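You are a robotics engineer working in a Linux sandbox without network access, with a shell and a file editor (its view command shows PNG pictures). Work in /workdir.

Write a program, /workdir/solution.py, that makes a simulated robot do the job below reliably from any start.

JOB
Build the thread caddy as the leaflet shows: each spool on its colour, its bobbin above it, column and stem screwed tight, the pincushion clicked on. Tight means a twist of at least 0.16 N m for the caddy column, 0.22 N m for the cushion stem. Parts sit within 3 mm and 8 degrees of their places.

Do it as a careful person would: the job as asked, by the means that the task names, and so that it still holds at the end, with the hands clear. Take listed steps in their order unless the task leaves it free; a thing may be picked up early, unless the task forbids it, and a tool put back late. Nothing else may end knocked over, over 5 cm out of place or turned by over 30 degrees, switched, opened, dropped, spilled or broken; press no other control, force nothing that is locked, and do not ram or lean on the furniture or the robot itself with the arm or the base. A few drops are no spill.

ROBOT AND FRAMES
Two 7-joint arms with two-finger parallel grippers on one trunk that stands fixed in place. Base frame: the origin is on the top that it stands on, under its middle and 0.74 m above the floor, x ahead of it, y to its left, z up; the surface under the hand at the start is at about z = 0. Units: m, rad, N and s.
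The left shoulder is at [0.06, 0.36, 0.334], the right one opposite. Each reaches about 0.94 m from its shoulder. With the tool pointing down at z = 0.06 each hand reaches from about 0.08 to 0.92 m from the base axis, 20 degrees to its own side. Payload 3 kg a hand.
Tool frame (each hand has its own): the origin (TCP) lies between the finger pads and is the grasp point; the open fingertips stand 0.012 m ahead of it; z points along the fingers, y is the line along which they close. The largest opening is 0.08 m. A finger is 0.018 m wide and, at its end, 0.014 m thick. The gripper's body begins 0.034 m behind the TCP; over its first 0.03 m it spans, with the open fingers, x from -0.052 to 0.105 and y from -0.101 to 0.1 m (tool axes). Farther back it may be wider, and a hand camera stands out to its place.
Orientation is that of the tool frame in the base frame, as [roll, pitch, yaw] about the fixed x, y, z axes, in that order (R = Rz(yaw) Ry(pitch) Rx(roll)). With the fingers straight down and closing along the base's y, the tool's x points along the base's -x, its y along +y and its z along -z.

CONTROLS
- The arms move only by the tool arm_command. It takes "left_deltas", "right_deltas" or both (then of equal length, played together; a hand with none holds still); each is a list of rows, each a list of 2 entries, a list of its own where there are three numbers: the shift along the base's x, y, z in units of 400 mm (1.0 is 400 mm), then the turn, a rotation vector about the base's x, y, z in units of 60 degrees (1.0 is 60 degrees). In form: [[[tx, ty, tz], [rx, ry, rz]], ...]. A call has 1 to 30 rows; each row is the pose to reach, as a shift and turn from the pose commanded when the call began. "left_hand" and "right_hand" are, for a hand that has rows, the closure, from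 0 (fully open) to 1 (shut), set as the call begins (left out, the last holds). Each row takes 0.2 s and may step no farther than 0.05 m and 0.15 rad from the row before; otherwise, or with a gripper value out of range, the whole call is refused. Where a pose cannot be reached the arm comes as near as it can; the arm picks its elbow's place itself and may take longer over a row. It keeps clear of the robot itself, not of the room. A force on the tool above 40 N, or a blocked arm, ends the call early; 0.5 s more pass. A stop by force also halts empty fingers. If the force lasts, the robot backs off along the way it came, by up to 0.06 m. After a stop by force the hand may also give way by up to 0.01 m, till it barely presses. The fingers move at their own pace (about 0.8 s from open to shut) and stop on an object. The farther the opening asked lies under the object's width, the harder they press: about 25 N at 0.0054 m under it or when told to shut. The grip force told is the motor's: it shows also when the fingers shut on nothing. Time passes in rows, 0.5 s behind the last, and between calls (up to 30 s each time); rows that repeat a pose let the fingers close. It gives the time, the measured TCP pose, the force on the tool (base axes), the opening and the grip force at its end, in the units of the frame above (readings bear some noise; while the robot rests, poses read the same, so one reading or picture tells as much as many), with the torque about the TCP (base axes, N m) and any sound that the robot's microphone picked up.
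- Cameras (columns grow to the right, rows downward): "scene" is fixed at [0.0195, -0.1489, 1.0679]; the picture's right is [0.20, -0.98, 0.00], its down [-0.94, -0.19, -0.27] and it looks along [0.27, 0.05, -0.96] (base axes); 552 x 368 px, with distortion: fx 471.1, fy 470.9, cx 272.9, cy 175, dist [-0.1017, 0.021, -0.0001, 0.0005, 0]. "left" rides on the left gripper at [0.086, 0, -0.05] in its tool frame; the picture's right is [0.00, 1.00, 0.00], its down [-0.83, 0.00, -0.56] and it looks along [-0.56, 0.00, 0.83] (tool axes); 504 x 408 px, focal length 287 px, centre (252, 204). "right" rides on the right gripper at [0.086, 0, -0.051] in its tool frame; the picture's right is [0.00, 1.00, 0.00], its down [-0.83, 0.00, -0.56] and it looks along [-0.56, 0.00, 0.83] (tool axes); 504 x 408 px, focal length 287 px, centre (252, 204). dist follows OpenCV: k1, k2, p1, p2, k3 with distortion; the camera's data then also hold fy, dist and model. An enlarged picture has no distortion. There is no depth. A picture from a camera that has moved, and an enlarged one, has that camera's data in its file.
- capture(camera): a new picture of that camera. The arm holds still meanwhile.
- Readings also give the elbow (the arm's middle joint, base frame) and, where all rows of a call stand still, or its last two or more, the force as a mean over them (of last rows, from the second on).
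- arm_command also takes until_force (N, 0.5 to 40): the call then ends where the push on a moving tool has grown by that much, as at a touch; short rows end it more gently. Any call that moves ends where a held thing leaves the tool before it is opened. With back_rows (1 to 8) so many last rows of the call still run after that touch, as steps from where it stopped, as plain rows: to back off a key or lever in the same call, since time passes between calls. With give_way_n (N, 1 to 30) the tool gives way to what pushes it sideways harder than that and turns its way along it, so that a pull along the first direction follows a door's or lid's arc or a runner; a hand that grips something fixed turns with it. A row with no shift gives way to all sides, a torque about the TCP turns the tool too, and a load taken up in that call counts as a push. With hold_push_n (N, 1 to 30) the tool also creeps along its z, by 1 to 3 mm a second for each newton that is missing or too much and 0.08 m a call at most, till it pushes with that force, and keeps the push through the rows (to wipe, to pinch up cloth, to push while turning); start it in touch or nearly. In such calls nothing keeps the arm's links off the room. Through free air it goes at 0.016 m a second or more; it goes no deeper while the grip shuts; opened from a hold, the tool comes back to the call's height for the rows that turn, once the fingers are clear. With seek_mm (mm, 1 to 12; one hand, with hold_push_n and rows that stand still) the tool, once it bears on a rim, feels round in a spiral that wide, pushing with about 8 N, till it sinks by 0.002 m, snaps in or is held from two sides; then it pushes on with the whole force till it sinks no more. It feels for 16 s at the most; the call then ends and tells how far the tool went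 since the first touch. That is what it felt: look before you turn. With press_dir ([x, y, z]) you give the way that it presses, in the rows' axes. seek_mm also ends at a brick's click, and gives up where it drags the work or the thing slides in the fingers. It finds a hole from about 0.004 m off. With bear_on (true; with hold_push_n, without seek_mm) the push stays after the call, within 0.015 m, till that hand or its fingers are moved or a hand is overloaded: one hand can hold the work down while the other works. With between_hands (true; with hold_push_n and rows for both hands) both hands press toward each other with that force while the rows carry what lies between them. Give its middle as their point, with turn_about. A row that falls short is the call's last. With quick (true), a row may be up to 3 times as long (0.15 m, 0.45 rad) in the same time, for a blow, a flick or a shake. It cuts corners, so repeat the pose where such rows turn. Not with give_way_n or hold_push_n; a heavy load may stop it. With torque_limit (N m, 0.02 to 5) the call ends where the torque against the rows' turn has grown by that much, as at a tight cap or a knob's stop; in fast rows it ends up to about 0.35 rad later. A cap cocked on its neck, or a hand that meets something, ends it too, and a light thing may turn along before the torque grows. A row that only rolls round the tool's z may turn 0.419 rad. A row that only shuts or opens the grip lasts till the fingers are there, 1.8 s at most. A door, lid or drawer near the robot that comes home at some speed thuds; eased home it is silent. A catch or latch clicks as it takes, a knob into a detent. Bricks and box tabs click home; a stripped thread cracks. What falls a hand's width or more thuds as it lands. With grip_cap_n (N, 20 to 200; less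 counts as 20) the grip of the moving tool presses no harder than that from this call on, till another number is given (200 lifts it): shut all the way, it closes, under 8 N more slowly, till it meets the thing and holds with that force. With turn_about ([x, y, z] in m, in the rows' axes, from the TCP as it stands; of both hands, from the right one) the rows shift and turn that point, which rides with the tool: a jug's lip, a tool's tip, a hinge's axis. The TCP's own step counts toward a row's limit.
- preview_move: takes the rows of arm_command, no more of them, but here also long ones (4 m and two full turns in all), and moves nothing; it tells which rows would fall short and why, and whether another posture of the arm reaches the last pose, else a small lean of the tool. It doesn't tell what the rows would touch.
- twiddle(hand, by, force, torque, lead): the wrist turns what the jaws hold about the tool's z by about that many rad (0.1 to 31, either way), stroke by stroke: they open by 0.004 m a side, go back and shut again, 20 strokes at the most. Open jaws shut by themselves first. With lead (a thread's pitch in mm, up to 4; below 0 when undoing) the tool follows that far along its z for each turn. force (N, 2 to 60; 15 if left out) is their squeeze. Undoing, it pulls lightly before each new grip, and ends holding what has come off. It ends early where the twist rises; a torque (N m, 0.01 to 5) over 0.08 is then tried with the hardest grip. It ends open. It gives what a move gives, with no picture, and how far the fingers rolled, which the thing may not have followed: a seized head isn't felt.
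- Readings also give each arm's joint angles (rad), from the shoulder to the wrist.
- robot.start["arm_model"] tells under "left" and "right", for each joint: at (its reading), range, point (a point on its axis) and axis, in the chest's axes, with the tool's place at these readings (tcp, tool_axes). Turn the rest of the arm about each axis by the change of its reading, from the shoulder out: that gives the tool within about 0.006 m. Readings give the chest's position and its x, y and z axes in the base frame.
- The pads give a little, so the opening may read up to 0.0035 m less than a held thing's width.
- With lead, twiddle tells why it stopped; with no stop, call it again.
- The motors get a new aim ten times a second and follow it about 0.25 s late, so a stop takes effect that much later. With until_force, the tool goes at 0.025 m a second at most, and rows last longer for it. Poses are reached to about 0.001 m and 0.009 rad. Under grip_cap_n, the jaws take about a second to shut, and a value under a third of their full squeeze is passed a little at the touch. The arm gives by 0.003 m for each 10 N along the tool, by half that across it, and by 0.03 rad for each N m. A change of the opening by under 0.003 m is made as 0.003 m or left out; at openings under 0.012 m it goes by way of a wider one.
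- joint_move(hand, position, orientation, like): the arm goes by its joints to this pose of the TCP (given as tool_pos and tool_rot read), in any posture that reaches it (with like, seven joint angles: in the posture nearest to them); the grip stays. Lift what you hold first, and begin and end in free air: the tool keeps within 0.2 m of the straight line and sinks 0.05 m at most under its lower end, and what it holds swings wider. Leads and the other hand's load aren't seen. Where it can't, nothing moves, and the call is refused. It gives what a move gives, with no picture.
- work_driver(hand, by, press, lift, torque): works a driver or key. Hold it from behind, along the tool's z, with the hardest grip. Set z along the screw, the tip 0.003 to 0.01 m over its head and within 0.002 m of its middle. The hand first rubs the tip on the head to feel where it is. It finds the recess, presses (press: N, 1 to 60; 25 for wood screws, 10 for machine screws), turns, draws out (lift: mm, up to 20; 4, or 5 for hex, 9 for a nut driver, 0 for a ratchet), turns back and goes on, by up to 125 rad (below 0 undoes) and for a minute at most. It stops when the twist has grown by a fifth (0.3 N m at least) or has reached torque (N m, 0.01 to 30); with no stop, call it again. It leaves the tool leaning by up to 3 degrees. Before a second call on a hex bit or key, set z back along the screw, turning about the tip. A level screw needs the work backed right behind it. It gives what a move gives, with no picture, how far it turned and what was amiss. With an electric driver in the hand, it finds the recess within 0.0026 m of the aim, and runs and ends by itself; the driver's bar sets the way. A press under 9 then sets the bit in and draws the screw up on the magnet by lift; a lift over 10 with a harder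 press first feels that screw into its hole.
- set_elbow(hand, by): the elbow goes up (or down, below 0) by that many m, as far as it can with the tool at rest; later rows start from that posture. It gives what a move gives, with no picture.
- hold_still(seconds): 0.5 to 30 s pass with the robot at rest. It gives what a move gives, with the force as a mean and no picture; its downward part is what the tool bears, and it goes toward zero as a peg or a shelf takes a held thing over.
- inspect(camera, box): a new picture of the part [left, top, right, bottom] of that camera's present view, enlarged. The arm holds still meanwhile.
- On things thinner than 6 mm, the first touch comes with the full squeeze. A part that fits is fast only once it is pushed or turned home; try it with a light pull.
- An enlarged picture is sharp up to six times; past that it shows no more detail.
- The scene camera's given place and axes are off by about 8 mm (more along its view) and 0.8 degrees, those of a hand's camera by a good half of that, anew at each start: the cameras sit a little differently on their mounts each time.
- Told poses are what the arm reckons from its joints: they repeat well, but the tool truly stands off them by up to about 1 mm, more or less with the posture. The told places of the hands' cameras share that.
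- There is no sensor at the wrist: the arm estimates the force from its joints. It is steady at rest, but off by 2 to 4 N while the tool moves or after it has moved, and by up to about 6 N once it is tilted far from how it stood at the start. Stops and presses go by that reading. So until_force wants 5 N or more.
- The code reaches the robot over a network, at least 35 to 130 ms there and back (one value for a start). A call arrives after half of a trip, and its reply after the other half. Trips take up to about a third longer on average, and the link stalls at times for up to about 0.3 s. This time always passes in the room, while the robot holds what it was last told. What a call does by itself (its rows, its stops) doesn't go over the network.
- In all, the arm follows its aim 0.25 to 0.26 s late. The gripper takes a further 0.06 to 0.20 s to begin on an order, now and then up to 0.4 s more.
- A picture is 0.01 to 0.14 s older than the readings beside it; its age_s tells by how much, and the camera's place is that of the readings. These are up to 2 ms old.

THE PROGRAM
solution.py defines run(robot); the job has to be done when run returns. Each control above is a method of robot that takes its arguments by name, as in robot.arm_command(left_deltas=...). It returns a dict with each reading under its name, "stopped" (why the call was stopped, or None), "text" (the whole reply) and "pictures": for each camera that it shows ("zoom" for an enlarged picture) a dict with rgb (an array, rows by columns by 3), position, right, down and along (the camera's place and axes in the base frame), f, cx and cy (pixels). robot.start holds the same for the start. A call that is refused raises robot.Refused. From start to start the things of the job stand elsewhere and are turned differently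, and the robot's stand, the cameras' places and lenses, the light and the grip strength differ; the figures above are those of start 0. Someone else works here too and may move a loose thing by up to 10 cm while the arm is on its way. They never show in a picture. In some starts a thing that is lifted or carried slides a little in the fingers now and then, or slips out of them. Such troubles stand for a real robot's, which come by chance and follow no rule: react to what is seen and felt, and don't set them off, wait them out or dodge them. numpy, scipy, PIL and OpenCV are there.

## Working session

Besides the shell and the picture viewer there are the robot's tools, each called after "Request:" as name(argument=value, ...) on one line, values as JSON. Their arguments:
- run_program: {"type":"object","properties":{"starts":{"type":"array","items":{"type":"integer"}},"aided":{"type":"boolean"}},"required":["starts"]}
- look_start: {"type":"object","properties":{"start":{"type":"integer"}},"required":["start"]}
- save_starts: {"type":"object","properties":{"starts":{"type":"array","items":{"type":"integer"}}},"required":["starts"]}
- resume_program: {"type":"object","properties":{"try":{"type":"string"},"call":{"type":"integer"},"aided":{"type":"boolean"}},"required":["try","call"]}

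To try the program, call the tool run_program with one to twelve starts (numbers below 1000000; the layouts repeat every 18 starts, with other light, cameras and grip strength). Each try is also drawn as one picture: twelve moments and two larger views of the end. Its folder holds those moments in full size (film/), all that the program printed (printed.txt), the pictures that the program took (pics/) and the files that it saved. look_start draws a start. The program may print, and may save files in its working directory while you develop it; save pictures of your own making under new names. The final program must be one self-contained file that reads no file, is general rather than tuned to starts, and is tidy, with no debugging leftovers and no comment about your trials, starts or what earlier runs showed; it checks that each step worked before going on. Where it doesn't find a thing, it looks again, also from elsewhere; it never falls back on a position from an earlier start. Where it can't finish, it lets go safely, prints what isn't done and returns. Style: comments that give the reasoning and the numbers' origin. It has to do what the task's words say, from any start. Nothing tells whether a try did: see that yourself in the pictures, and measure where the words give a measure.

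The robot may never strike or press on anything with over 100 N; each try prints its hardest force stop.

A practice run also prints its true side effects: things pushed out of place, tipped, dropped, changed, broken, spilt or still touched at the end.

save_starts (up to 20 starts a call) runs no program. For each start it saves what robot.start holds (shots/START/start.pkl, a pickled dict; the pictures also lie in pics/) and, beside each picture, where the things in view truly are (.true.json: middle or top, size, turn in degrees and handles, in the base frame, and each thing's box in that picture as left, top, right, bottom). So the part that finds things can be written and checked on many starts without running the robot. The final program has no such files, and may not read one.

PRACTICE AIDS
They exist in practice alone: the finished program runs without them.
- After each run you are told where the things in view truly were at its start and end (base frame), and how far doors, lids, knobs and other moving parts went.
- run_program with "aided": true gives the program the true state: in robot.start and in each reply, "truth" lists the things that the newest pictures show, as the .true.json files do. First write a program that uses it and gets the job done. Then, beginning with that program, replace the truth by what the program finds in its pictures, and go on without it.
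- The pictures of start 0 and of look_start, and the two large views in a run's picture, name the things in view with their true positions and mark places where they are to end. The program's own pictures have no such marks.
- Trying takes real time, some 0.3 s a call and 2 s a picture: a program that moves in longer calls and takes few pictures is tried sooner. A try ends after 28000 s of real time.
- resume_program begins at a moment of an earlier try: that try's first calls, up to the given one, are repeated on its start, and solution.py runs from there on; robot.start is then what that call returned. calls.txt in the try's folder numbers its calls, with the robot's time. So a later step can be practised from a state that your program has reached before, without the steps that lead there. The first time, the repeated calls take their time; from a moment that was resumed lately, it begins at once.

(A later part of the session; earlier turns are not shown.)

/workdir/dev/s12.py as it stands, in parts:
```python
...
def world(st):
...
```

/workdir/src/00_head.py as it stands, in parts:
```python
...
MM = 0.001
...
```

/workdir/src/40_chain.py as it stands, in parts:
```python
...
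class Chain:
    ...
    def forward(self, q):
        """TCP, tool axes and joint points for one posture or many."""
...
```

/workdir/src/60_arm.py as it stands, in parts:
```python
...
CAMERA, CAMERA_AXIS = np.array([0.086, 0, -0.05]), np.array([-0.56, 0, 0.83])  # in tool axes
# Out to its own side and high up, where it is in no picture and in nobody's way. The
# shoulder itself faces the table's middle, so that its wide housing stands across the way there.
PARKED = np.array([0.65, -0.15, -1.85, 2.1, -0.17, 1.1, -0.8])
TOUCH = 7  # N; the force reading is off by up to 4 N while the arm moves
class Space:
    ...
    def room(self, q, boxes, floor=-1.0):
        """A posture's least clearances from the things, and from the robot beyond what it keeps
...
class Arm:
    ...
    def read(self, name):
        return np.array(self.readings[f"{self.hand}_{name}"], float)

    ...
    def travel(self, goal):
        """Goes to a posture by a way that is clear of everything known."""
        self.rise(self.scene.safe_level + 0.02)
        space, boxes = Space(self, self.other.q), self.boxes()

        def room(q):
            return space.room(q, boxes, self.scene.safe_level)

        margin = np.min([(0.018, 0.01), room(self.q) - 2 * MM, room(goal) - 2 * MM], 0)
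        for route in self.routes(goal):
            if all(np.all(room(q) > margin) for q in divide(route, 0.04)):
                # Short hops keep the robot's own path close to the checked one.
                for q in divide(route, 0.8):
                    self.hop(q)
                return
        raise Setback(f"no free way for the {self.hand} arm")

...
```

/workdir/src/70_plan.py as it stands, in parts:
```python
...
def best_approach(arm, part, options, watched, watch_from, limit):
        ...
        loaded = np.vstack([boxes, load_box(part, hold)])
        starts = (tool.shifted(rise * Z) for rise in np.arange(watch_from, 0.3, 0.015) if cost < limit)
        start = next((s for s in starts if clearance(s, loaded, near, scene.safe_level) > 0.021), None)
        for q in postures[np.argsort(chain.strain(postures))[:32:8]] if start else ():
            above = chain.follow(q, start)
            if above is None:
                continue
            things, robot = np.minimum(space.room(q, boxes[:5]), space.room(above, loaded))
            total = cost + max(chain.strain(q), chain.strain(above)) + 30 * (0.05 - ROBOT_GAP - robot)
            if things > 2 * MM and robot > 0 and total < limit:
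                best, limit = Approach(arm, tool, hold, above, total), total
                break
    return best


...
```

```bash
cd /workdir && cat src/80_job.py dev/trace.py dev/e8.py dev/s12.py dev/mk.sh dev/show.py dev/t.py
```

```text
# ---------------------------------------------------------------- the job

# Places of the TCP, heading and pitch from which the cameras see the whole table
# from two sides, well above the leaflet.
STATIONS = {"left": (((0.40, 0.45, 0.36), 0, -0.45), ((0.40, 0.12, 0.36), 0, -0.45),
                     ((0.42, 0.00, 0.37), np.pi, -0.15), ((0.42, 0.40, 0.37), np.pi, -0.15)),
            "right": (((0.40, -0.30, 0.36), 0, -0.45), ((0.40, 0.00, 0.36), 0, -0.45),
                      ((0.42, 0.20, 0.37), np.pi, -0.15), ((0.42, -0.25, 0.37), np.pi, -0.15))}


class Job:
    def __init__(self, robot):
        readings = dict(robot.start)
        self.scene = Scene([Chain(robot.start, hand).shoulder for hand in HANDS])
        self.arms = left, right = [Arm(robot, hand, readings, self.scene) for hand in HANDS]
        left.other, right.other = right, left

    # ---- getting to know the table

    def overview(self, arm):
        arm.other.park()
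        views = []
        for place, heading, pitch in STATIONS[arm.hand]:
            postures = arm.chain.postures(Pose(place, hand_axes(heading, pitch)))
            arm.travel(postures[arm.chain.strain(postures).argmin()])
            views.append(arm.look())
        return views

    def survey(self):
        scene, base = self.scene, self.scene.base
        for arm in self.arms:
            arm.move(Pose(at_height(arm.tool.p, 0.4), arm.tool.R))
        views = {arm: self.overview(arm) for arm in self.arms}
        everything = sum(views.values(), [])
        scene.find_base(everything)
        for arm in self.arms:
            arm.mount, base.pose = calibrate(views[arm], base)
        scene.find_trays(everything)
        # Near views from four sides tell a shift of the camera from a turn of it.
        for arm in reversed(self.arms):
            arm.other.park()
            for heading in np.radians([180, 90, 0, -90]):
                q = viewpoint(arm, base.pose.p + 0.04 * Z, 0.24, heading + np.radians([0, -30, 30]))
                if q is not None:
                    arm.travel(q)
                    views[arm].append(arm.look(base.pose(base.skin)))
            arm.mount, base.pose = calibrate(views[arm], base)
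        scene.find_parts(everything)

    # ---- measuring

    def locate(self, arm, part):
        """Measures a loose part from where the hand stands."""
        view = arm.look(part.pose(part.middle + 1.2 * (part.skin - part.middle)))
        others = self.scene.near(part.pose.p, part)
        pose = slide(view, part, part.pose, 0.010, others)
        pose = fit([view], part, pose, [0.01, 0.01, 0.5 * MM, 0, 0, 0.1], others, part.pose)
        if agreement(view, part, pose, others) < 0.45:
            part.pose = None
            raise Setback("it is not where it was")
        part.pose = pose

    def measure_hold(self, arm, view):
        """How the load sits in the fingers. It can have slid or swung between the pads."""
        part, expected = arm.load, arm.tool * arm.hold
        options = []
        for swing in (0, -0.12, 0.12, -0.3, 0.3):
            guess = arm.tool * Pose(0 * Z, spin(Y, swing)) * arm.hold
            guess = slide(view, part, guess, 0.008)
            spread = [3 * MM, 1 * MM, 3 * MM, 0.005, 0.1, 0.005]
            pose = fit([view], part, guess, spread, prior=expected, axes=arm.tool.R)
            options.append((agreement(view, part, pose), pose))
        score, pose = max(options, key=lambda o: o[0])
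        arm.hold = arm.tool.inverse() * pose
        return score

    def measure_anchor(self, view, part, arm):
        """Measures the piece of the caddy that the part goes on."""
        anchor = part.anchor
        others = self.scene.near(anchor.pose.p, anchor)
        if arm.load:
            others.append(arm.load.at(arm.tool * arm.hold))
        pose = slide(view, anchor, anchor.pose, 0.006, others)
        turning = 0.02 if anchor.kind in ("base", "tier") else 0
        pose = fit([view], anchor, pose, [3 * MM, 3 * MM, 0.7 * MM, 0, 0, turning], others, anchor.pose)
        score = agreement(view, anchor, pose, others)
        if score < 0.4:
            raise Setback(f"the {anchor.name} is not where it was")
        self.scene.shift_caddy(anchor, pose)
        return score

    # ---- handling

    def take(self, way, part):
        arm, planned = way.arm, part.pose
        grip = planned.inverse() * way.tool
        arm.other.park()
        arm.set_gap(opening(part))
        arm.travel(way.above)
        self.locate(arm, part)
        # A second look from just above it is sharper, and shows whether it is still there.
        near = (part.pose(part.skin)[:, 2].max() + 0.025 - way.tool.p[2]) * Z
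        arm.move((part.pose * grip).shifted(near))
        self.locate(arm, part)
        tool = part.pose * grip
        arm.settle(tool.shifted(near - 0.008 * Z))
        if arm.feel(tool) > 2.5 * MM:
            raise Setback("the fingers met something beside it")
        arm.set_gap(0)
        arm.load, arm.hold, part.pose = part, arm.tool.inverse() * part.pose, None
        self.check_grip(arm)
        arm.move(Pose(at_height(tool.p, arm.chain.pose(way.above).p[2]), tool.R))
        self.check_grip(arm)

    def check_grip(self, arm):
        if arm.gap < 0.5 * GRIPS[arm.load.kind][1]:
            arm.load = None
            raise Setback("it is not in the fingers")

    def look_at_load(self, arm, more=np.zeros((0, 3))):
        self.check_grip(arm)
        view = arm.look(np.vstack([(arm.tool * arm.hold)(arm.load.skin), more]))
        self.measure_hold(arm, view)
        return view

    def aligned(self, arm, home, keep_turn):
        """The tool pose that has the load stand at home."""
        now = arm.tool * arm.hold
        return Pose(home.p, home.R if keep_turn else shortest_turn(now.axis, Z) @ now.R) * arm.hold.inverse()

    def set_down(self, way, part, spot):
        arm = way.arm
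        arm.travel(way.above)
        self.look_at_load(arm)
        tool = self.aligned(arm, spot, False)
        arm.move(tool.shifted(0.012 * Z))
        arm.feel(tool.shifted(-0.5 * MM * Z), 2 * MM)
        self.let_go(way, Pose(spot.p, (arm.tool * arm.hold).R))

    def let_go(self, way, pose):
        arm, part = way.arm, way.arm.load
        arm.set_gap(opening(part))
        arm.load, part.pose = None, Pose(pose.p, shortest_turn(pose.axis, Z) @ pose.R)
        arm.move(Pose(at_height(arm.aim.p, arm.chain.pose(way.above).p[2]), arm.aim.R))

    def put_on(self, way, part):
        arm, keyed = way.arm, part.kind == "tier"
        arm.travel(way.above)
        self.look_at_load(arm)
        arm.move(self.aligned(arm, part.home, keyed).shifted((part.pin + LOOK_RISE) * Z))
        pin = part.home(np.vstack([circle(0.03, h) for h in (part.pin - 0.035, part.pin)]))
        self.measure_anchor(self.look_at_load(arm, pin), part, arm)
        tool = self.aligned(arm, part.home, keyed)
        arm.settle(tool.shifted((part.pin + 0.003) * Z))
        short = arm.feel(tool.shifted(max(part.pin - 0.006, 0) * Z), 1.5 * MM)
        short = arm.feel(tool.shifted(way.drop * Z))
        if part.kind in SCREWS:
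            self.screw(arm, part)
        elif part.kind == "cushion":
            self.click(arm, part)
        self.let_go(way, Pose(part.home.p, (arm.tool * arm.hold).R if keyed else part.home.R))
        self.check_seat(arm, part)

    def screw(self, arm, part):
        arm.stay(3, hold_push_n=6)
        for _ in range(5):
            reply = arm.call("twiddle", hand=arm.hand, by=20, force=20, torque=SCREWS[part.kind], lead=1.25)
            arm.aim = arm.tool
            if "rose to the torque" in (reply["stopped"] or ""):
                return
        raise Setback("it does not get tight")

    def click(self, arm, part):
        for push in (10, 18, 26, 30):
            arm.stay(8, hold_push_n=push)
        arm.aim = arm.tool

    def check_seat(self, arm, part):
        view = arm.look(part.pose(part.middle + 1.4 * (part.skin - part.middle)))
        others = self.scene.near(part.pose.p, part)
        pose = slide(view, part, part.pose, 0.004, others)
        pose = fit([view], part, pose, [0.6 * MM, 0.6 * MM, 5 * MM, 0, 0, 0.1], others, part.pose)
        part.fitted = True
        if part.kind == "tier":
            part.pose = Pose(part.pose.p, pose.R)
        return agreement(view, part, pose, others), pose.p - part.home.p

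    def fit_part(self, part):
        transfer = best_transfer(self.arms, part)
        if transfer is None:
            for spot in free_spots(self.scene, self.arms, part)[:6]:
                if best_transfer(self.arms, part.at(spot)) and (transfer := best_transfer(self.arms, part, spot)):
                    self.take(transfer[0], part)
                    self.set_down(transfer[1], part, spot)
                    return self.fit_part(part)
            raise Setback("no grip reaches it")
        self.take(transfer[0], part)
        self.put_on(transfer[1], part)



# ======== dev tracing
import pickle,time,functools
np.set_printoptions(precision=2,suppress=True,linewidth=200)
LOG=open('log.txt','w'); NSHOT=[0]; NCALL=[0]
def log(*a): print(*a,file=LOG,flush=True)
def P(p): return f"[{p.p[0]*1000:.1f} {p.p[1]*1000:.1f} {p.p[2]*1000:.1f} | ax {np.degrees(p.R[0,2]):.1f} {np.degrees(p.R[1,2]):.1f} | yaw {np.degrees(bearing(p.R[:,0])):.1f}]"
def H(p): return f"[{p.p[0]*1000:.2f} {p.p[1]*1000:.2f} {p.p[2]*1000:.2f} | sw {np.degrees(np.arctan2(p.R[0,2],-p.R[2,2])):.1f} side {np.degrees(np.arcsin(p.R[1,2])):.1f}]"
_call=Arm.call
def call(self,control,**a):
    NCALL[0]+=1
    try: r=_call(self,control,**a)
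    except Exception as e: log('  REFUSED',NCALL[0],control,e); raise
    if control not in('capture','inspect'):
        o={k:v for k,v in a.items() if not k.endswith('deltas') and k not in('hand','position','orientation','like')}
        dq=np.abs(self.q-a['like']).max() if 'like' in a else 0
        log(f"  c{NCALL[0]} t{r.get('time',0):.0f} {self.hand[0]} {control[:5]} {o or ''} -> {self.tool.p*1000} gap {self.gap*1000:.1f} F{self.read('ft_force')} g{self.read('grasp_force'):.0f}",f'dq {dq:.2f}' if dq>.15 else '',r['stopped'] or '',r.get('sound') or '')
        if r['stopped'] or control=='twiddle' or 'hold_push_n' in a or 'sound' in r['text'] or 'heard' in r['text']: log('     TEXT',' '.join(l for l in r['text'].split('\n') if not l.startswith(('left_','right_','chest','time'))))
    return r
Arm.call=call
_look=Arm.look
def look(self,points=None):
    v=_look(self,points)
    pic=dict(rgb=v.rgb,f=v.f,cx=v.centre[0]+.5,cy=v.centre[1]+.5,position=v.told.p,right=v.told.R[:,0],down=v.told.R[:,1],along=v.told.R[:,2])
    sc=self.scene
    pic.update(cam=self.hand,tag='full' if points is None else 'zoom',read={k:x for k,x in self.readings.items() if k.startswith(('left_','right_'))},mount=self.mount,truth=self.readings.get('truth'),
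       scene={p.name:(p.pose.p,p.pose.R,p.fitted) for p in sc.things()},load=self.load and (self.load.name,self.hold.p,self.hold.R))
    pickle.dump(pic,open('shot%03d.pkl'%NSHOT[0],'wb')); NCALL[0]+=0; log(f'  shot {NSHOT[0]} f {v.f:.0f}'); v.n=NSHOT[0]; NSHOT[0]+=1
    return v
Arm.look=look
def dump_state(job,name='state.pkl'):
    sc=job.scene
    pickle.dump(dict(mounts=[a.mount for a in job.arms],parts={p.name:(p.pose.p,p.pose.R,p.fitted) for p in sc.things()},trays=[(t.pose.p,t.pose.R) for t in sc.trays],fixed=sc.fixed),open(name,'wb'))
def part_named(job,n): return next(p for p in job.scene.parts if p.name==n)
def traced(cls,name,after):
    f=getattr(cls,name)
    def g(self,*a,**k):
        r=f(self,*a,**k); 
        try: after(self,r,*a,**k)
        except Exception as e: log('trace error',name,repr(e))
        return r
    setattr(cls,name,g)
def desc(w): 
    return f"{w.arm.hand[0]} {w.cost:.2f} hd {np.degrees(bearing(-w.tool.R[:,0])):4.0f} p {np.arcsin(-w.tool.R[2,0]):.2f} d{w.drop*1000:.0f}"
traced(Job,'locate',lambda s,r,arm,part: log('  LOCATE',part.name,P(part.pose)))
traced(Job,'measure_hold',lambda s,r,arm,view: log(f'  HOLD {r:.2f}',H(arm.hold)))
traced(Job,'measure_anchor',lambda s,r,view,part,arm: log(f'  ANCHOR {r:.2f}',P(part.anchor.pose)))
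traced(Job,'check_seat',lambda s,r,arm,part: log(f'  SEAT {r[0]:.2f}',r[1]*1000,P(part.pose)))
_feel=Arm.feel
def feel(self,pose,step=0.005):
    r=_feel(self,pose,step); log(f'  FEEL left {r*1000:.1f}'); return r
Arm.feel=feel
_bt=best_transfer
def best_transfer(arms,part,spot=None,limit=2*WORST):
    t=time.process_time(); r=_bt(arms,part,spot,limit); log('  PLAN',part.name,spot and P(spot),r and (desc(r[0]),desc(r[1])),f'{time.process_time()-t:.1f}s'); return r
def run(robot):
    job=Job(robot); job.survey(); dump_state(job)
    log('MOUNTS',[a.mount*1000 for a in job.arms])
    for p in job.scene.things(): log(p.name,P(p.pose))
    fails=0
    for part in job.scene.parts:
        log('==== ',part.name)
        if part.pose is None: print('missing',part.name); continue
        try: job.fit_part(part)
        except Setback as e:
            print(part.name,e); log('SETBACK',e); fails+=1
            if part.kind in('column','tier','stem') or fails>3: break
            for arm in job.arms:
                if arm.load: arm.set_gap(opening(part)); arm.load=None
                arm.aim=arm.tool
                if arm.tool.p[2]<0.3: arm.move(Pose(at_height(arm.tool.p,0.3),arm.tool.R))
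    for arm in job.arms: arm.park()
from s5 import *
import os
class FakeRobot:
    def __init__(s,st): s.start=pickle.load(open(f'/workdir/shots/{st%18}/start.pkl','rb'))
def world(st):
    rb=FakeRobot(st); rd=dict(rb.start)
    sc=Scene(); arms=[Arm(rb,h,rd,sc) for h in HANDS]; arms[0].other,arms[1].other=arms[1],arms[0]
    for h in HANDS: rd[h+'_joint angles']=PARKED
    st_files=sorted(glob.glob(f'/workdir/runs/*_start{st}/state.pkl'))
    if st_files and not os.path.exists(f'../tmp/scene{st}.pkl'):
        D=pickle.load(open(st_files[-1],'rb')); d=([D['parts'][p.name][:2] if p.name in D['parts'] else None for p in (sc.base,*sc.parts)],D['trays'])
    else:
      try: d=pickle.load(open(f'../tmp/scene{st}.pkl','rb'))
      except FileNotFoundError:
        S,V,B,out=prep(st); sc.base.pose=B.pose; sc.find_trays(V); sc.find_parts(V)
        d=([(p.pose.p,p.pose.R) if p.pose else None for p in (sc.base,*sc.parts)],[(t.pose.p,t.pose.R) for t in sc.trays],sc.fixed); pickle.dump(d,open(f'../tmp/scene{st}.pkl','wb'))
    for p,x in zip((sc.base,*sc.parts),d[0]): p.pose=x and Pose(*x)
    sc.trays=[Part('tray').at(Pose(*x)) for x in d[1]]
    if len(sc.trays)==2: sc.fixed=np.vstack([POST,as_balls(sc.trays[0].pose(LEAFLET_ROOM),3*MM),as_balls(sc.trays[1].pose(CLOTH_ROOM),3*MM)])
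    sc.surveyed=True
    return sc,arms
def desc(w): 
    return f"{w.arm.hand[0]} {w.cost:.2f} hd {np.degrees(bearing(-w.tool.R[:,0])):4.0f} p {np.arcsin(-w.tool.R[2,0]):.2f} d{w.drop*1000:.0f}"
if __name__=='__main__':
  for st in map(int,sys.argv[1:]):
    sc,arms=world(st); print('START',st,sc.base.pose.p,len(sc.trays),len(sc.balls())); t0=time.time()
    for part in sc.parts:
        t=time.time(); line=f'{part.name:14}'; hard=False
        if part.pose is not None:
            line+=f'{part.pose.p[:2]}'
            for k in range(6):
                T=plan(arms,part)
                if T is None: line+=' FAIL'; hard=True; break
                hard|=T.cost>4 or T.spot is not None
                line+=f' | {T.part.name if T.part is not part else ""} {desc(T.take)} > {desc(T.put)}'
                if T.spot is None: break
                line+=f' to {T.spot.p[:2]}'; T.part.pose=T.spot
        else: line+=' MISSING'; hard=True
        if hard or os.environ.get('ALL'): print(line,f'{time.time()-t:.1f}s',flush=True)
        part.pose=part.home; part.fitted=True
    print('total %.0fs'%(time.time()-t0),flush=True)
#!/bin/bash
cat /workdir/src/[0-8]*.py "$@" > /workdir/solution.py
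from t import *
# python3 show.py RUN START idx,idx,.. [cols] [scale] : pictures with the program's beliefs drawn in
def parts_of(s):
    out=[]
    for n,(p,R,f) in s['scene'].items():
        w=n.split(); out.append(Part(w[-1],w[0] if len(w)>1 else None).at(Pose(p,R)))
    return out
def view_of(s): return mkview(s,s['mount'])
def load1(run,st,i): return pickle.load(open(glob.glob(f'/workdir/runs/{int(run):03d}_start{st}')[0]+'/shot%03d.pkl'%i,'rb'))
if __name__=='__main__':
    ims=[]; idx=eval(sys.argv[3]); 
    for i in idx:
        s=load1(sys.argv[1],sys.argv[2],i); v=view_of(s); ps=parts_of(s)
        items=[(p,p.pose) for p in ps]
        if s['load']:
            w=s['load'][0].split(); L=Part(w[-1]).at(v.tool*Pose(*s['load'][1:])); items.append((L,L.pose,(255,0,255))); ps.append(L)
        ims.append(v.rgb if len(sys.argv)>6 else draw(v,items,ps))
    grid(ims,int(sys.argv[4]) if len(sys.argv)>4 else 3,scale=float(sys.argv[5]) if len(sys.argv)>5 else 1,labels=list(idx))
import glob,sys
exec(''.join(open(f).read() for f in sorted(glob.glob('/workdir/src/[0-8]*.py'))))
from v import *
np.set_printoptions(precision=2,suppress=True,linewidth=170)
CAL3={'right':np.r_[np.array([3,-2.1,7])*MM,np.radians([.64,-.28,-.1])],'left':np.r_[np.array([-2.9,.7,-2.1])*MM,np.radians([-.1,-.17,.35])]}
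def mkview(s,mount=None):
    h=s['cam']; r=s['read']
    tool=Pose(r[h+'_tool_pos'],Rotation.from_euler('xyz',r[h+'_tool_rot']).as_matrix())
    return View(s,h,tool,r[h+'_finger_gap'],CAL3[h] if mount is None else mount)
def draw(view,items,others=(),k=1):
    im=cv2.resize(view.rgb,None,fx=k,fy=k,interpolation=cv2.INTER_CUBIC)
    for part,pose,*col in items:
        _,px,_=outline(view,part,pose,[o for o in others if o is not part])
        for p in (px+0.5)*k-0.5: cv2.circle(im,tuple(np.round(p*16).astype(int)),10,col[0] if col else (0,255,255),-1,cv2.LINE_AA,4)
    return im
```

View /workdir/start0/pics/000_scene.png

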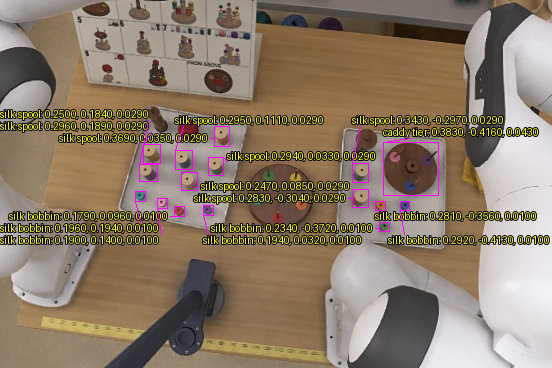

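```bash
cd /workdir/dev && cat s5.py v.py pf.py && cat > s13.py <<'EOF'
from s12 import *
sc,arms=world(0)
for a in arms:
    print(a.chain.low,a.chain.high)
    for q in ([0.65,-0.15,-1.85,2.1,-0.17,1.1,-0.8],[0.65,-0.3,-1.8,1.9,-0.3,1.3,-0.8],[0.65,0.0,-1.85,1.9,0,1.25,-0.8],[0.65,0.0,-1.85,1.75,0,1.4,-0.8],[0.65,-0.35,-1.85,1.8,-0.3,1.3,-0.8],[-1.2,-0.3,0,2.1,0,1.35,-0.8]):
        q=np.array(q); p,R,J=a.chain.forward(q); print(q,p,R[:,2],J[3])
EOF
OMP_NUM_THREADS=1 timeout 100 python3 s13.py
```

```text
from t import *
import time,json,pickle
RUNS={0:9,7:9,**{s:10 for s in (1,2,4,6,8,10,11,14,16,17)}}
def truth(st,S):
    T={}
    for f in glob.glob(f'/workdir/shots/{st}/pics/*.true.json'):
        for t in json.load(open(f))['things']: T[(t['name'],tuple(t['centre']))]=t
    for s in S:
        for t in s['truth'] or []: T[(t['name'],tuple(t['centre']))]=t
    return list(T.values())
def prep(st,tags=('full',)):
    S=load(RUNS[st],st); V=[mkview(s,np.zeros(6)) for s in S if s['tag'] in tags]
    full=[v for v in V if v.f<300]
    B=Part('base')
    sc,pose,v=max(((s,p,v) for v in full[1::4] for s,p in search(v,B,upright(np.radians(np.arange(0,72,6)),0),1)),key=lambda h:h[0])
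    B.pose=by_dots([v],fit([v],B,pose,[.004,.004,0,0,0,.1]),LOWER)
    out={}
    for h in HANDS:
        out[h]=calibrate([v for v in V if v.hand==h],B)
    B.pose=out['left'][1]
    return S,V,B,out
if __name__=='__main__':
  for st in map(int,sys.argv[1:]):
    for tags in (('full',),('quad',)):
        if tags==('quad',): tags=('full','quad')
        t=time.time(); S,V,B,out=prep(st,tags)
        for h in HANDS: m,p,n=out[h]; print(st,tags[-1],h,m[:3]*1000,np.degrees(m[3:]),p.p*1000,round(np.degrees(bearing(p.R[:,0])),2),n,round(time.time()-t,1))
import sys,pickle,glob,cv2,numpy as np
def load(run,start='*'):
    d=glob.glob(f'/workdir/runs/{int(run):03d}_start{start}')[0]
    return [pickle.load(open(f,'rb')) for f in sorted(glob.glob(d+'/**/shot*.pkl',recursive=True))]
def grid(ims,cols,out='/workdir/tmp/a.png',scale=1,labels=None):
    h=max(i.shape[0] for i in ims); w=max(i.shape[1] for i in ims)
    rows=(len(ims)+cols-1)//cols
    G=np.zeros((rows*h,cols*w,3),np.uint8)
    for k,i in enumerate(ims):
        i=np.ascontiguousarray(i).copy()
        if labels: cv2.putText(i,str(labels[k]),(4,16),0,0.5,(255,255,0),1,cv2.LINE_AA)
        G[k//cols*h:k//cols*h+i.shape[0],k%cols*w:k%cols*w+i.shape[1]]=i
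    if scale!=1: G=cv2.resize(G,None,fx=scale,fy=scale,interpolation=cv2.INTER_AREA if scale<1 else cv2.INTER_CUBIC)
    cv2.imwrite(out,G[:,:,::-1])
if __name__=='__main__':
    S=load(sys.argv[1]); idx=eval(sys.argv[2]) if len(sys.argv)>2 else range(len(S))
    idx=[i for i in idx if i<len(S)]
    grid([S[i]['rgb'] for i in idx],int(sys.argv[3]) if len(sys.argv)>3 else 3,scale=float(sys.argv[4]) if len(sys.argv)>4 else 1,labels=[f"{i} {S[i]['tag']}" for i in idx])
from s12 import *
import cProfile,pstats
sc,arms=world(7)
for p in sc.parts[:6]: p.pose=p.home; p.fitted=True
part=sc.parts[7]
cProfile.run('T=plan(arms,part)','/tmp/prof')
pstats.Stats('/tmp/prof').sort_stats('cumtime').print_stats(16)
for st in (0,1,2,3,4,6,7,8,10,11,14,16,17):
    sc,arms=world(st); s=f'{st}: base {sc.base.pose.p[:2]} {min(norm((sc.base.pose.p-a.chain.shoulder)[:2]) for a in arms):.2f};'
    for p in sc.parts:
        if p.pose is None: s+=' MISSING '+p.name; continue
        d=sorted(norm((p.pose.p-a.chain.shoulder)[:2]) for a in arms)
        if d[0]<.2 or (d[0]<.29 and d[1]>.78): s+=f' {p.name} {p.pose.p[:2]} {d[0]:.2f}/{d[1]:.2f};'
    print(s,flush=True)
[-2.86 -1.73 -2.86  0.1  -2.86 -0.58 -3.65] [2.86 1.73 2.86 3.04 2.86 3.12 2.08]
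[ 0.65 -0.15 -1.85  2.1  -0.17  1.1  -0.8 ] [0.23 0.86 0.29] [-0.04 -0.08 -1.  ] [0.05 0.47 0.64]
[ 0.65 -0.3  -1.8   1.9  -0.3   1.3  -0.8 ] [0.23 0.89 0.34] [-0.04 -0.1  -0.99] [0.02 0.49 0.63]
[ 0.65  0.   -1.85  1.9   0.    1.25 -0.8 ] [0.26 0.88 0.4 ] [-0.   -0.01 -1.  ] [0.09 0.44 0.65]
[ 0.65  0.   -1.85  1.75  0.    1.4  -0.8 ] [0.26 0.88 0.45] [-0.   -0.01 -1.  ] [0.09 0.44 0.65]
[ 0.65 -0.35 -1.85  1.8  -0.3   1.3  -0.8 ] [0.2  0.93 0.37] [ 0.03 -0.06 -1.  ] [0.   0.5  0.62]
[-1.2  -0.3   0.    2.1   0.    1.35 -0.8 ] [0.23 0.79 0.45] [-0.   -0.01 -1.  ] [0.05 0.35 0.66]
[-2.86 -1.73 -2.86  0.1  -2.86 -0.58 -3.65] [2.86 1.73 2.86 3.04 2.86 3.12 2.08]
[ 0.65 -0.15 -1.85  2.1  -0.17  1.1  -0.8 ] [ 0.23 -0.86  0.29] [-0.04  0.08 -1.  ] [ 0.05 -0.47  0.64]
[ 0.65 -0.3  -1.8   1.9  -0.3   1.3  -0.8 ] [ 0.23 -0.89  0.34] [-0.04  0.1  -0.99] [ 0.02 -0.49  0.63]
[ 0.65  0.   -1.85  1.9   0.    1.25 -0.8 ] [ 0.26 -0.88  0.4 ] [-0.    0.01 -1.  ] [ 0.09 -0.44  0.65]
[ 0.65  0.   -1.85  1.75  0.    1.4  -0.8 ] [ 0.26 -0.88  0.45] [-0.    0.01 -1.  ] [ 0.09 -0.44  0.65]
[ 0.65 -0.35 -1.85  1.8  -0.3   1.3  -0.8 ] [ 0.2  -0.93  0.37] [ 0.03  0.06 -1.  ] [ 0.   -0.5   0.62]
[-1.2  -0.3   0.    2.1   0.    1.35 -0.8 ] [ 0.23 -0.79  0.45] [-0.    0.01 -1.  ] [ 0.05 -0.35  0.66]
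```

```bash
cd /workdir && ls runs | tail -12; ls runs/012_start0 | head -8; ls runs/012_start0/film; ls runs/*.png 2>/dev/null | tail
```

```text
010_start17
010_start2
010_start4
010_start6
010_start8
011_start3
012_start0
012_start1
012_start2
012_start3
013_start3
014_start3
calls.txt
film
film.png
log.txt
pics
printed.txt
shot000.pkl
shot001.pkl
00_0s.png
01_19s.png
02_39s.png
03_61s.png
04_80s.png
05_108s.png
06_127s.png
07_244s.png
08_287s.png
09_341s.png
10_400s.png
11_447s.png
```

View /workdir/runs/012_start0/film.png

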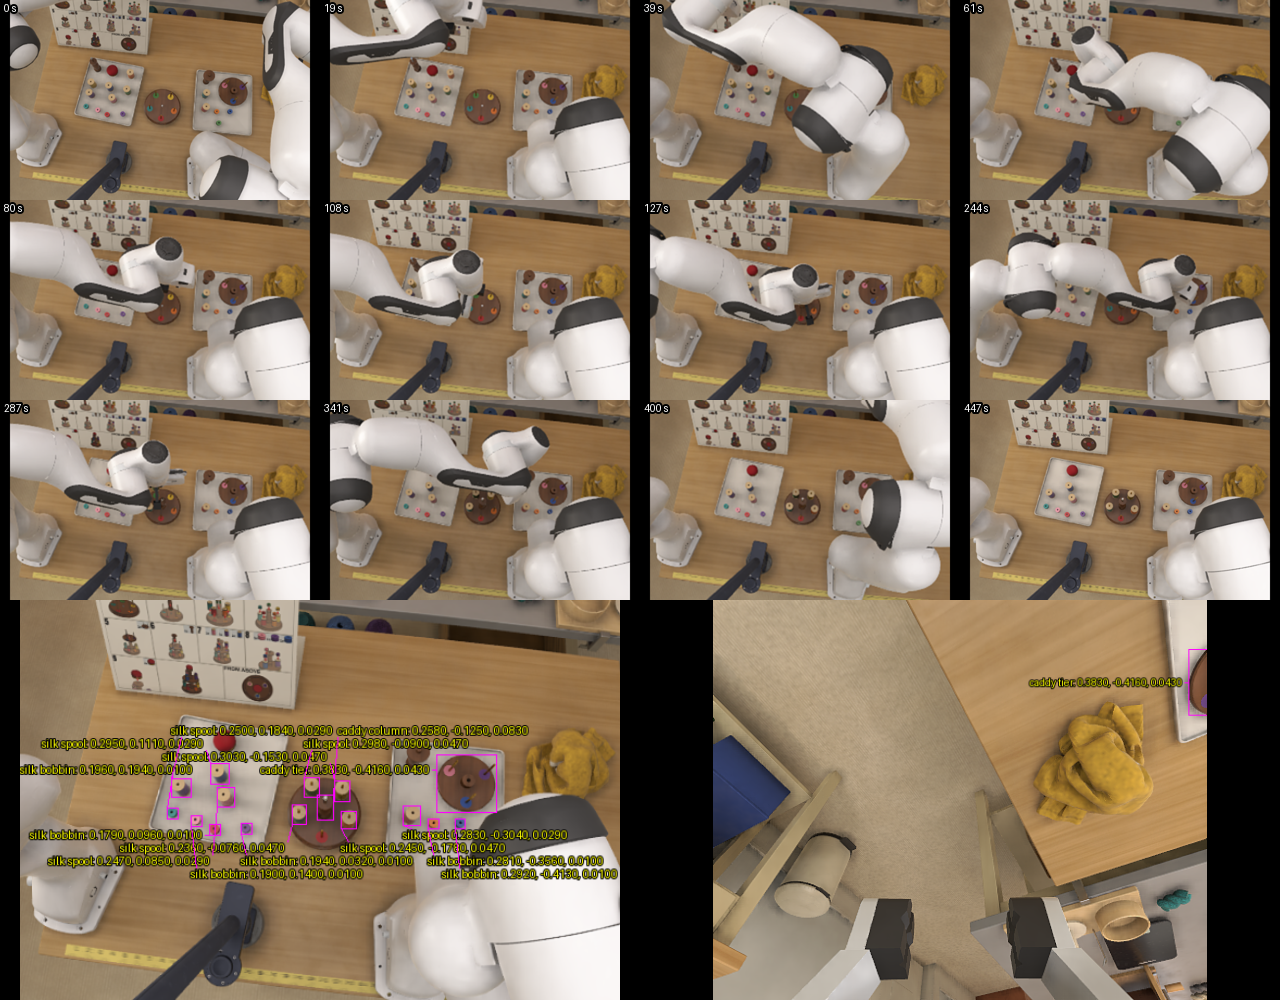

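```bash
cd /workdir && python3 - <<'EOF'
import re
p='src/60_arm.py'; s=open(p).read()
s=s.replace('''# Out to its own side and high up, where it is in no picture and in nobody's way. The
# shoulder itself faces the table's middle, so that its wide housing stands across the way there.
PARKED = np.array([0.65, -0.15, -1.85, 2.1, -0.17, 1.1, -0.8])''','''# High up on its own side, where it is in no picture and in nobody's way. The shoulder
# itself faces the table's middle, so that its wide housing stands across the way there.
PARKED = np.array([0.65, -0.2, -1.55, 1.0, -0.2, 2.1, -0.8])''')
s=s.replace('''margin = np.min([(0.018, 0.01), room(self.q) - 2 * MM, room(goal) - 2 * MM], 0)''','''# The ends may be tight, but the way between them is no tighter, and it never touches.
        margin = np.clip(np.minimum(room(self.q), room(goal)) - 2 * MM, (1 * MM, -1), (0.018, 0.01))''')
open(p,'w').write(s)
p='src/70_plan.py'; s=open(p).read()
s=s.replace("30 * (0.05 - ROBOT_GAP - robot)","40 * (0.022 - robot)")
open(p,'w').write(s)
EOF
cd dev && cat > s13.py <<'EOF'
from s12 import *
sc,arms=world(0)
for a in arms:
    p,R,J=a.chain.forward(PARKED); print(p,R[:,2],J[3],J[5])
EOF
OMP_NUM_THREADS=1 timeout 100 python3 s13.py; OMP_NUM_THREADS=1 timeout 400 python3 pf.py 2>&1 | cut -c1-330
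```

```text
[0.25 0.79 0.71] [ 0.04  0.01 -1.  ] [0.06 0.46 0.64] [0.19 0.71 0.92]
[ 0.25 -0.79  0.71] [ 0.04 -0.01 -1.  ] [ 0.06 -0.46  0.64] [ 0.19 -0.71  0.92]
Sun Jan  3 13:57:55 2027    /tmp/prof

         1812772 function calls (1811375 primitive calls) in 4.806 seconds

   Ordered by: cumulative time
   List reduced from 209 to 16 due to restriction <16>

   ncalls  tottime  percall  cumtime  percall filename:lineno(function)
        1    0.000    0.000    4.806    4.806 {built-in method builtins.exec}
        1    0.000    0.000    4.806    4.806 <string>:1(<module>)
        1    0.000    0.000    4.806    4.806 <string>:1238(plan)
        3    0.004    0.001    4.605    1.535 <string>:1180(ways_to_take)
      137    0.085    0.001    4.483    0.033 <string>:1116(best_approach)
     7317    1.478    0.000    2.376    0.000 <string>:720(clearance)
        1    0.000    0.000    1.699    1.699 <string>:1257(clearing)
      661    0.191    0.000    1.257    0.002 <string>:650(postures)
      262    0.002    0.000    0.504    0.002 <string>:681(follow)
      266    0.005    0.000    0.437    0.002 <string>:872(room)
    21960    0.348    0.000    0.429    0.000 <string>:28(spin)
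     1322    0.069    0.000    0.424    0.000 <string>:617(two_turns)
     8568    0.414    0.000    0.416    0.000 <string>:103(local)
      127    0.009    0.000    0.379    0.003 <string>:1110(room_above)
    39667    0.373    0.000    0.373    0.000 {built-in method numpy._core._multiarray_umath.c_einsum}


0: base [ 0.26 -0.13] 0.31; green bobbin [ 0.24 -0.37] 0.18/0.75; yellow bobbin [ 0.1  -0.47] 0.12/0.83; blue bobbin [ 0.29 -0.41] 0.24/0.81;
1: base [0.31 0.1 ] 0.36; teal bobbin [0.29 0.45] 0.25/0.84; yellow bobbin [ 0.19 -0.28] 0.15/0.65; purple spool [0.34 0.41] 0.28/0.82; pink bobbin [0.28 0.4 ] 0.23/0.79;
2: base [0.31 0.02] 0.42; teal bobbin [0.25 0.36] 0.19/0.75; yellow bobbin [ 0.18 -0.34] 0.12/0.71;
3: base [0.3  0.09] 0.36; teal bobbin [0.3  0.44] 0.25/0.83; yellow bobbin [ 0.16 -0.22] 0.17/0.59; purple spool [0.34 0.4 ] 0.29/0.81;
4: base [0.25 0.25] 0.22; green spool [0.3  0.44] 0.25/0.83; teal bobbin [0.19 0.59] 0.27/0.96; red bobbin [0.19 0.49] 0.18/0.86; pink spool [0.24 0.47] 0.21/0.85; purple spool [0.24 0.56] 0.27/0.94; blue spool [0.29 0.51] 0.28/0.90; pink bobbin [0.19 0.54] 0.22/0.91; purple bobbin [0.24 0.41] 0.19/0.79;
6: base [0.25 0.13] 0.30; yellow spool [0.31 0.47] 0.27/0.87; teal bobbin [0.21 0.47] 0.19/0.85; yellow bobbin [ 0.17 -0.28] 0.13/0.65; red bobbin [0.21 0.34] 0.15/0.72; purple spool [0.26 0.39] 0.21/0.78; blue spool [0.31 0.39] 0.25/0.79; pink bobbin [0.21 0.4 ] 0.16/0.78; purple bobbin [0.23 0.29] 0.19/0.67;
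7: base [0.24 0.25] 0.21; green spool [0.28 0.43] 0.23/0.82; teal bobbin [0.17 0.59] 0.26/0.95; red bobbin [0.18 0.49] 0.17/0.86; pink spool [0.22 0.47] 0.20/0.84; purple spool [0.23 0.56] 0.26/0.94; blue spool [0.28 0.51] 0.26/0.90; pink bobbin [0.18 0.53] 0.21/0.89; purple bobbin [0.18 0.43] 0.14/0.80;
8: base [0.27 0.09] 0.35; teal bobbin [0.24 0.43] 0.20/0.81; yellow bobbin [ 0.2  -0.27] 0.17/0.65; purple spool [0.29 0.4 ] 0.23/0.79; pink bobbin [0.24 0.38] 0.18/0.76; purple bobbin [0.23 0.31] 0.18/0.69;
10: base [0.28 0.21] 0.26; yellow bobbin [ 0.13 -0.18] 0.19/0.54; red bobbin [0.22 0.46] 0.19/0.84; pink spool [0.3  0.43] 0.25/0.82; purple spool [0.3  0.48] 0.27/0.88; pink bobbin [0.25 0.5 ] 0.24/0.88; purple bobbin [0.3  0.39] 0.24/0.78;
11: base [0.27 0.14] 0.30; yellow spool [0.32 0.48] 0.29/0.88; teal bobbin [0.25 0.49] 0.23/0.87; yellow bobbin [ 0.1  -0.18] 0.18/0.54; red bobbin [0.2  0.37] 0.14/0.74; purple spool [0.27 0.45] 0.23/0.84; blue spool [0.32 0.4 ] 0.27/0.81; pink bobbin [0.26 0.41] 0.21/0.80; purple bobbin [0.23 0.32] 0.17/0.70;
14: base [0.32 0.07] 0.39; yellow bobbin [ 0.12 -0.21] 0.16/0.57; purple spool [0.28 0.41] 0.23/0.80;
16: base [0.32 0.2 ] 0.30; teal bobbin [0.27 0.54] 0.27/0.92; red bobbin [0.27 0.43] 0.22/0.82; pink spool [0.34 0.39] 0.28/0.80; pink bobbin [0.29 0.49] 0.26/0.88; purple bobbin [0.27 0.39] 0.21/0.78;
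17: base [0.31 0.01] 0.43; teal bobbin [0.24 0.36] 0.18/0.74; yellow bobbin [ 0.29 -0.4 ] 0.24/0.80; pink bobbin [0.24 0.3 ] 0.19/0.68;
```

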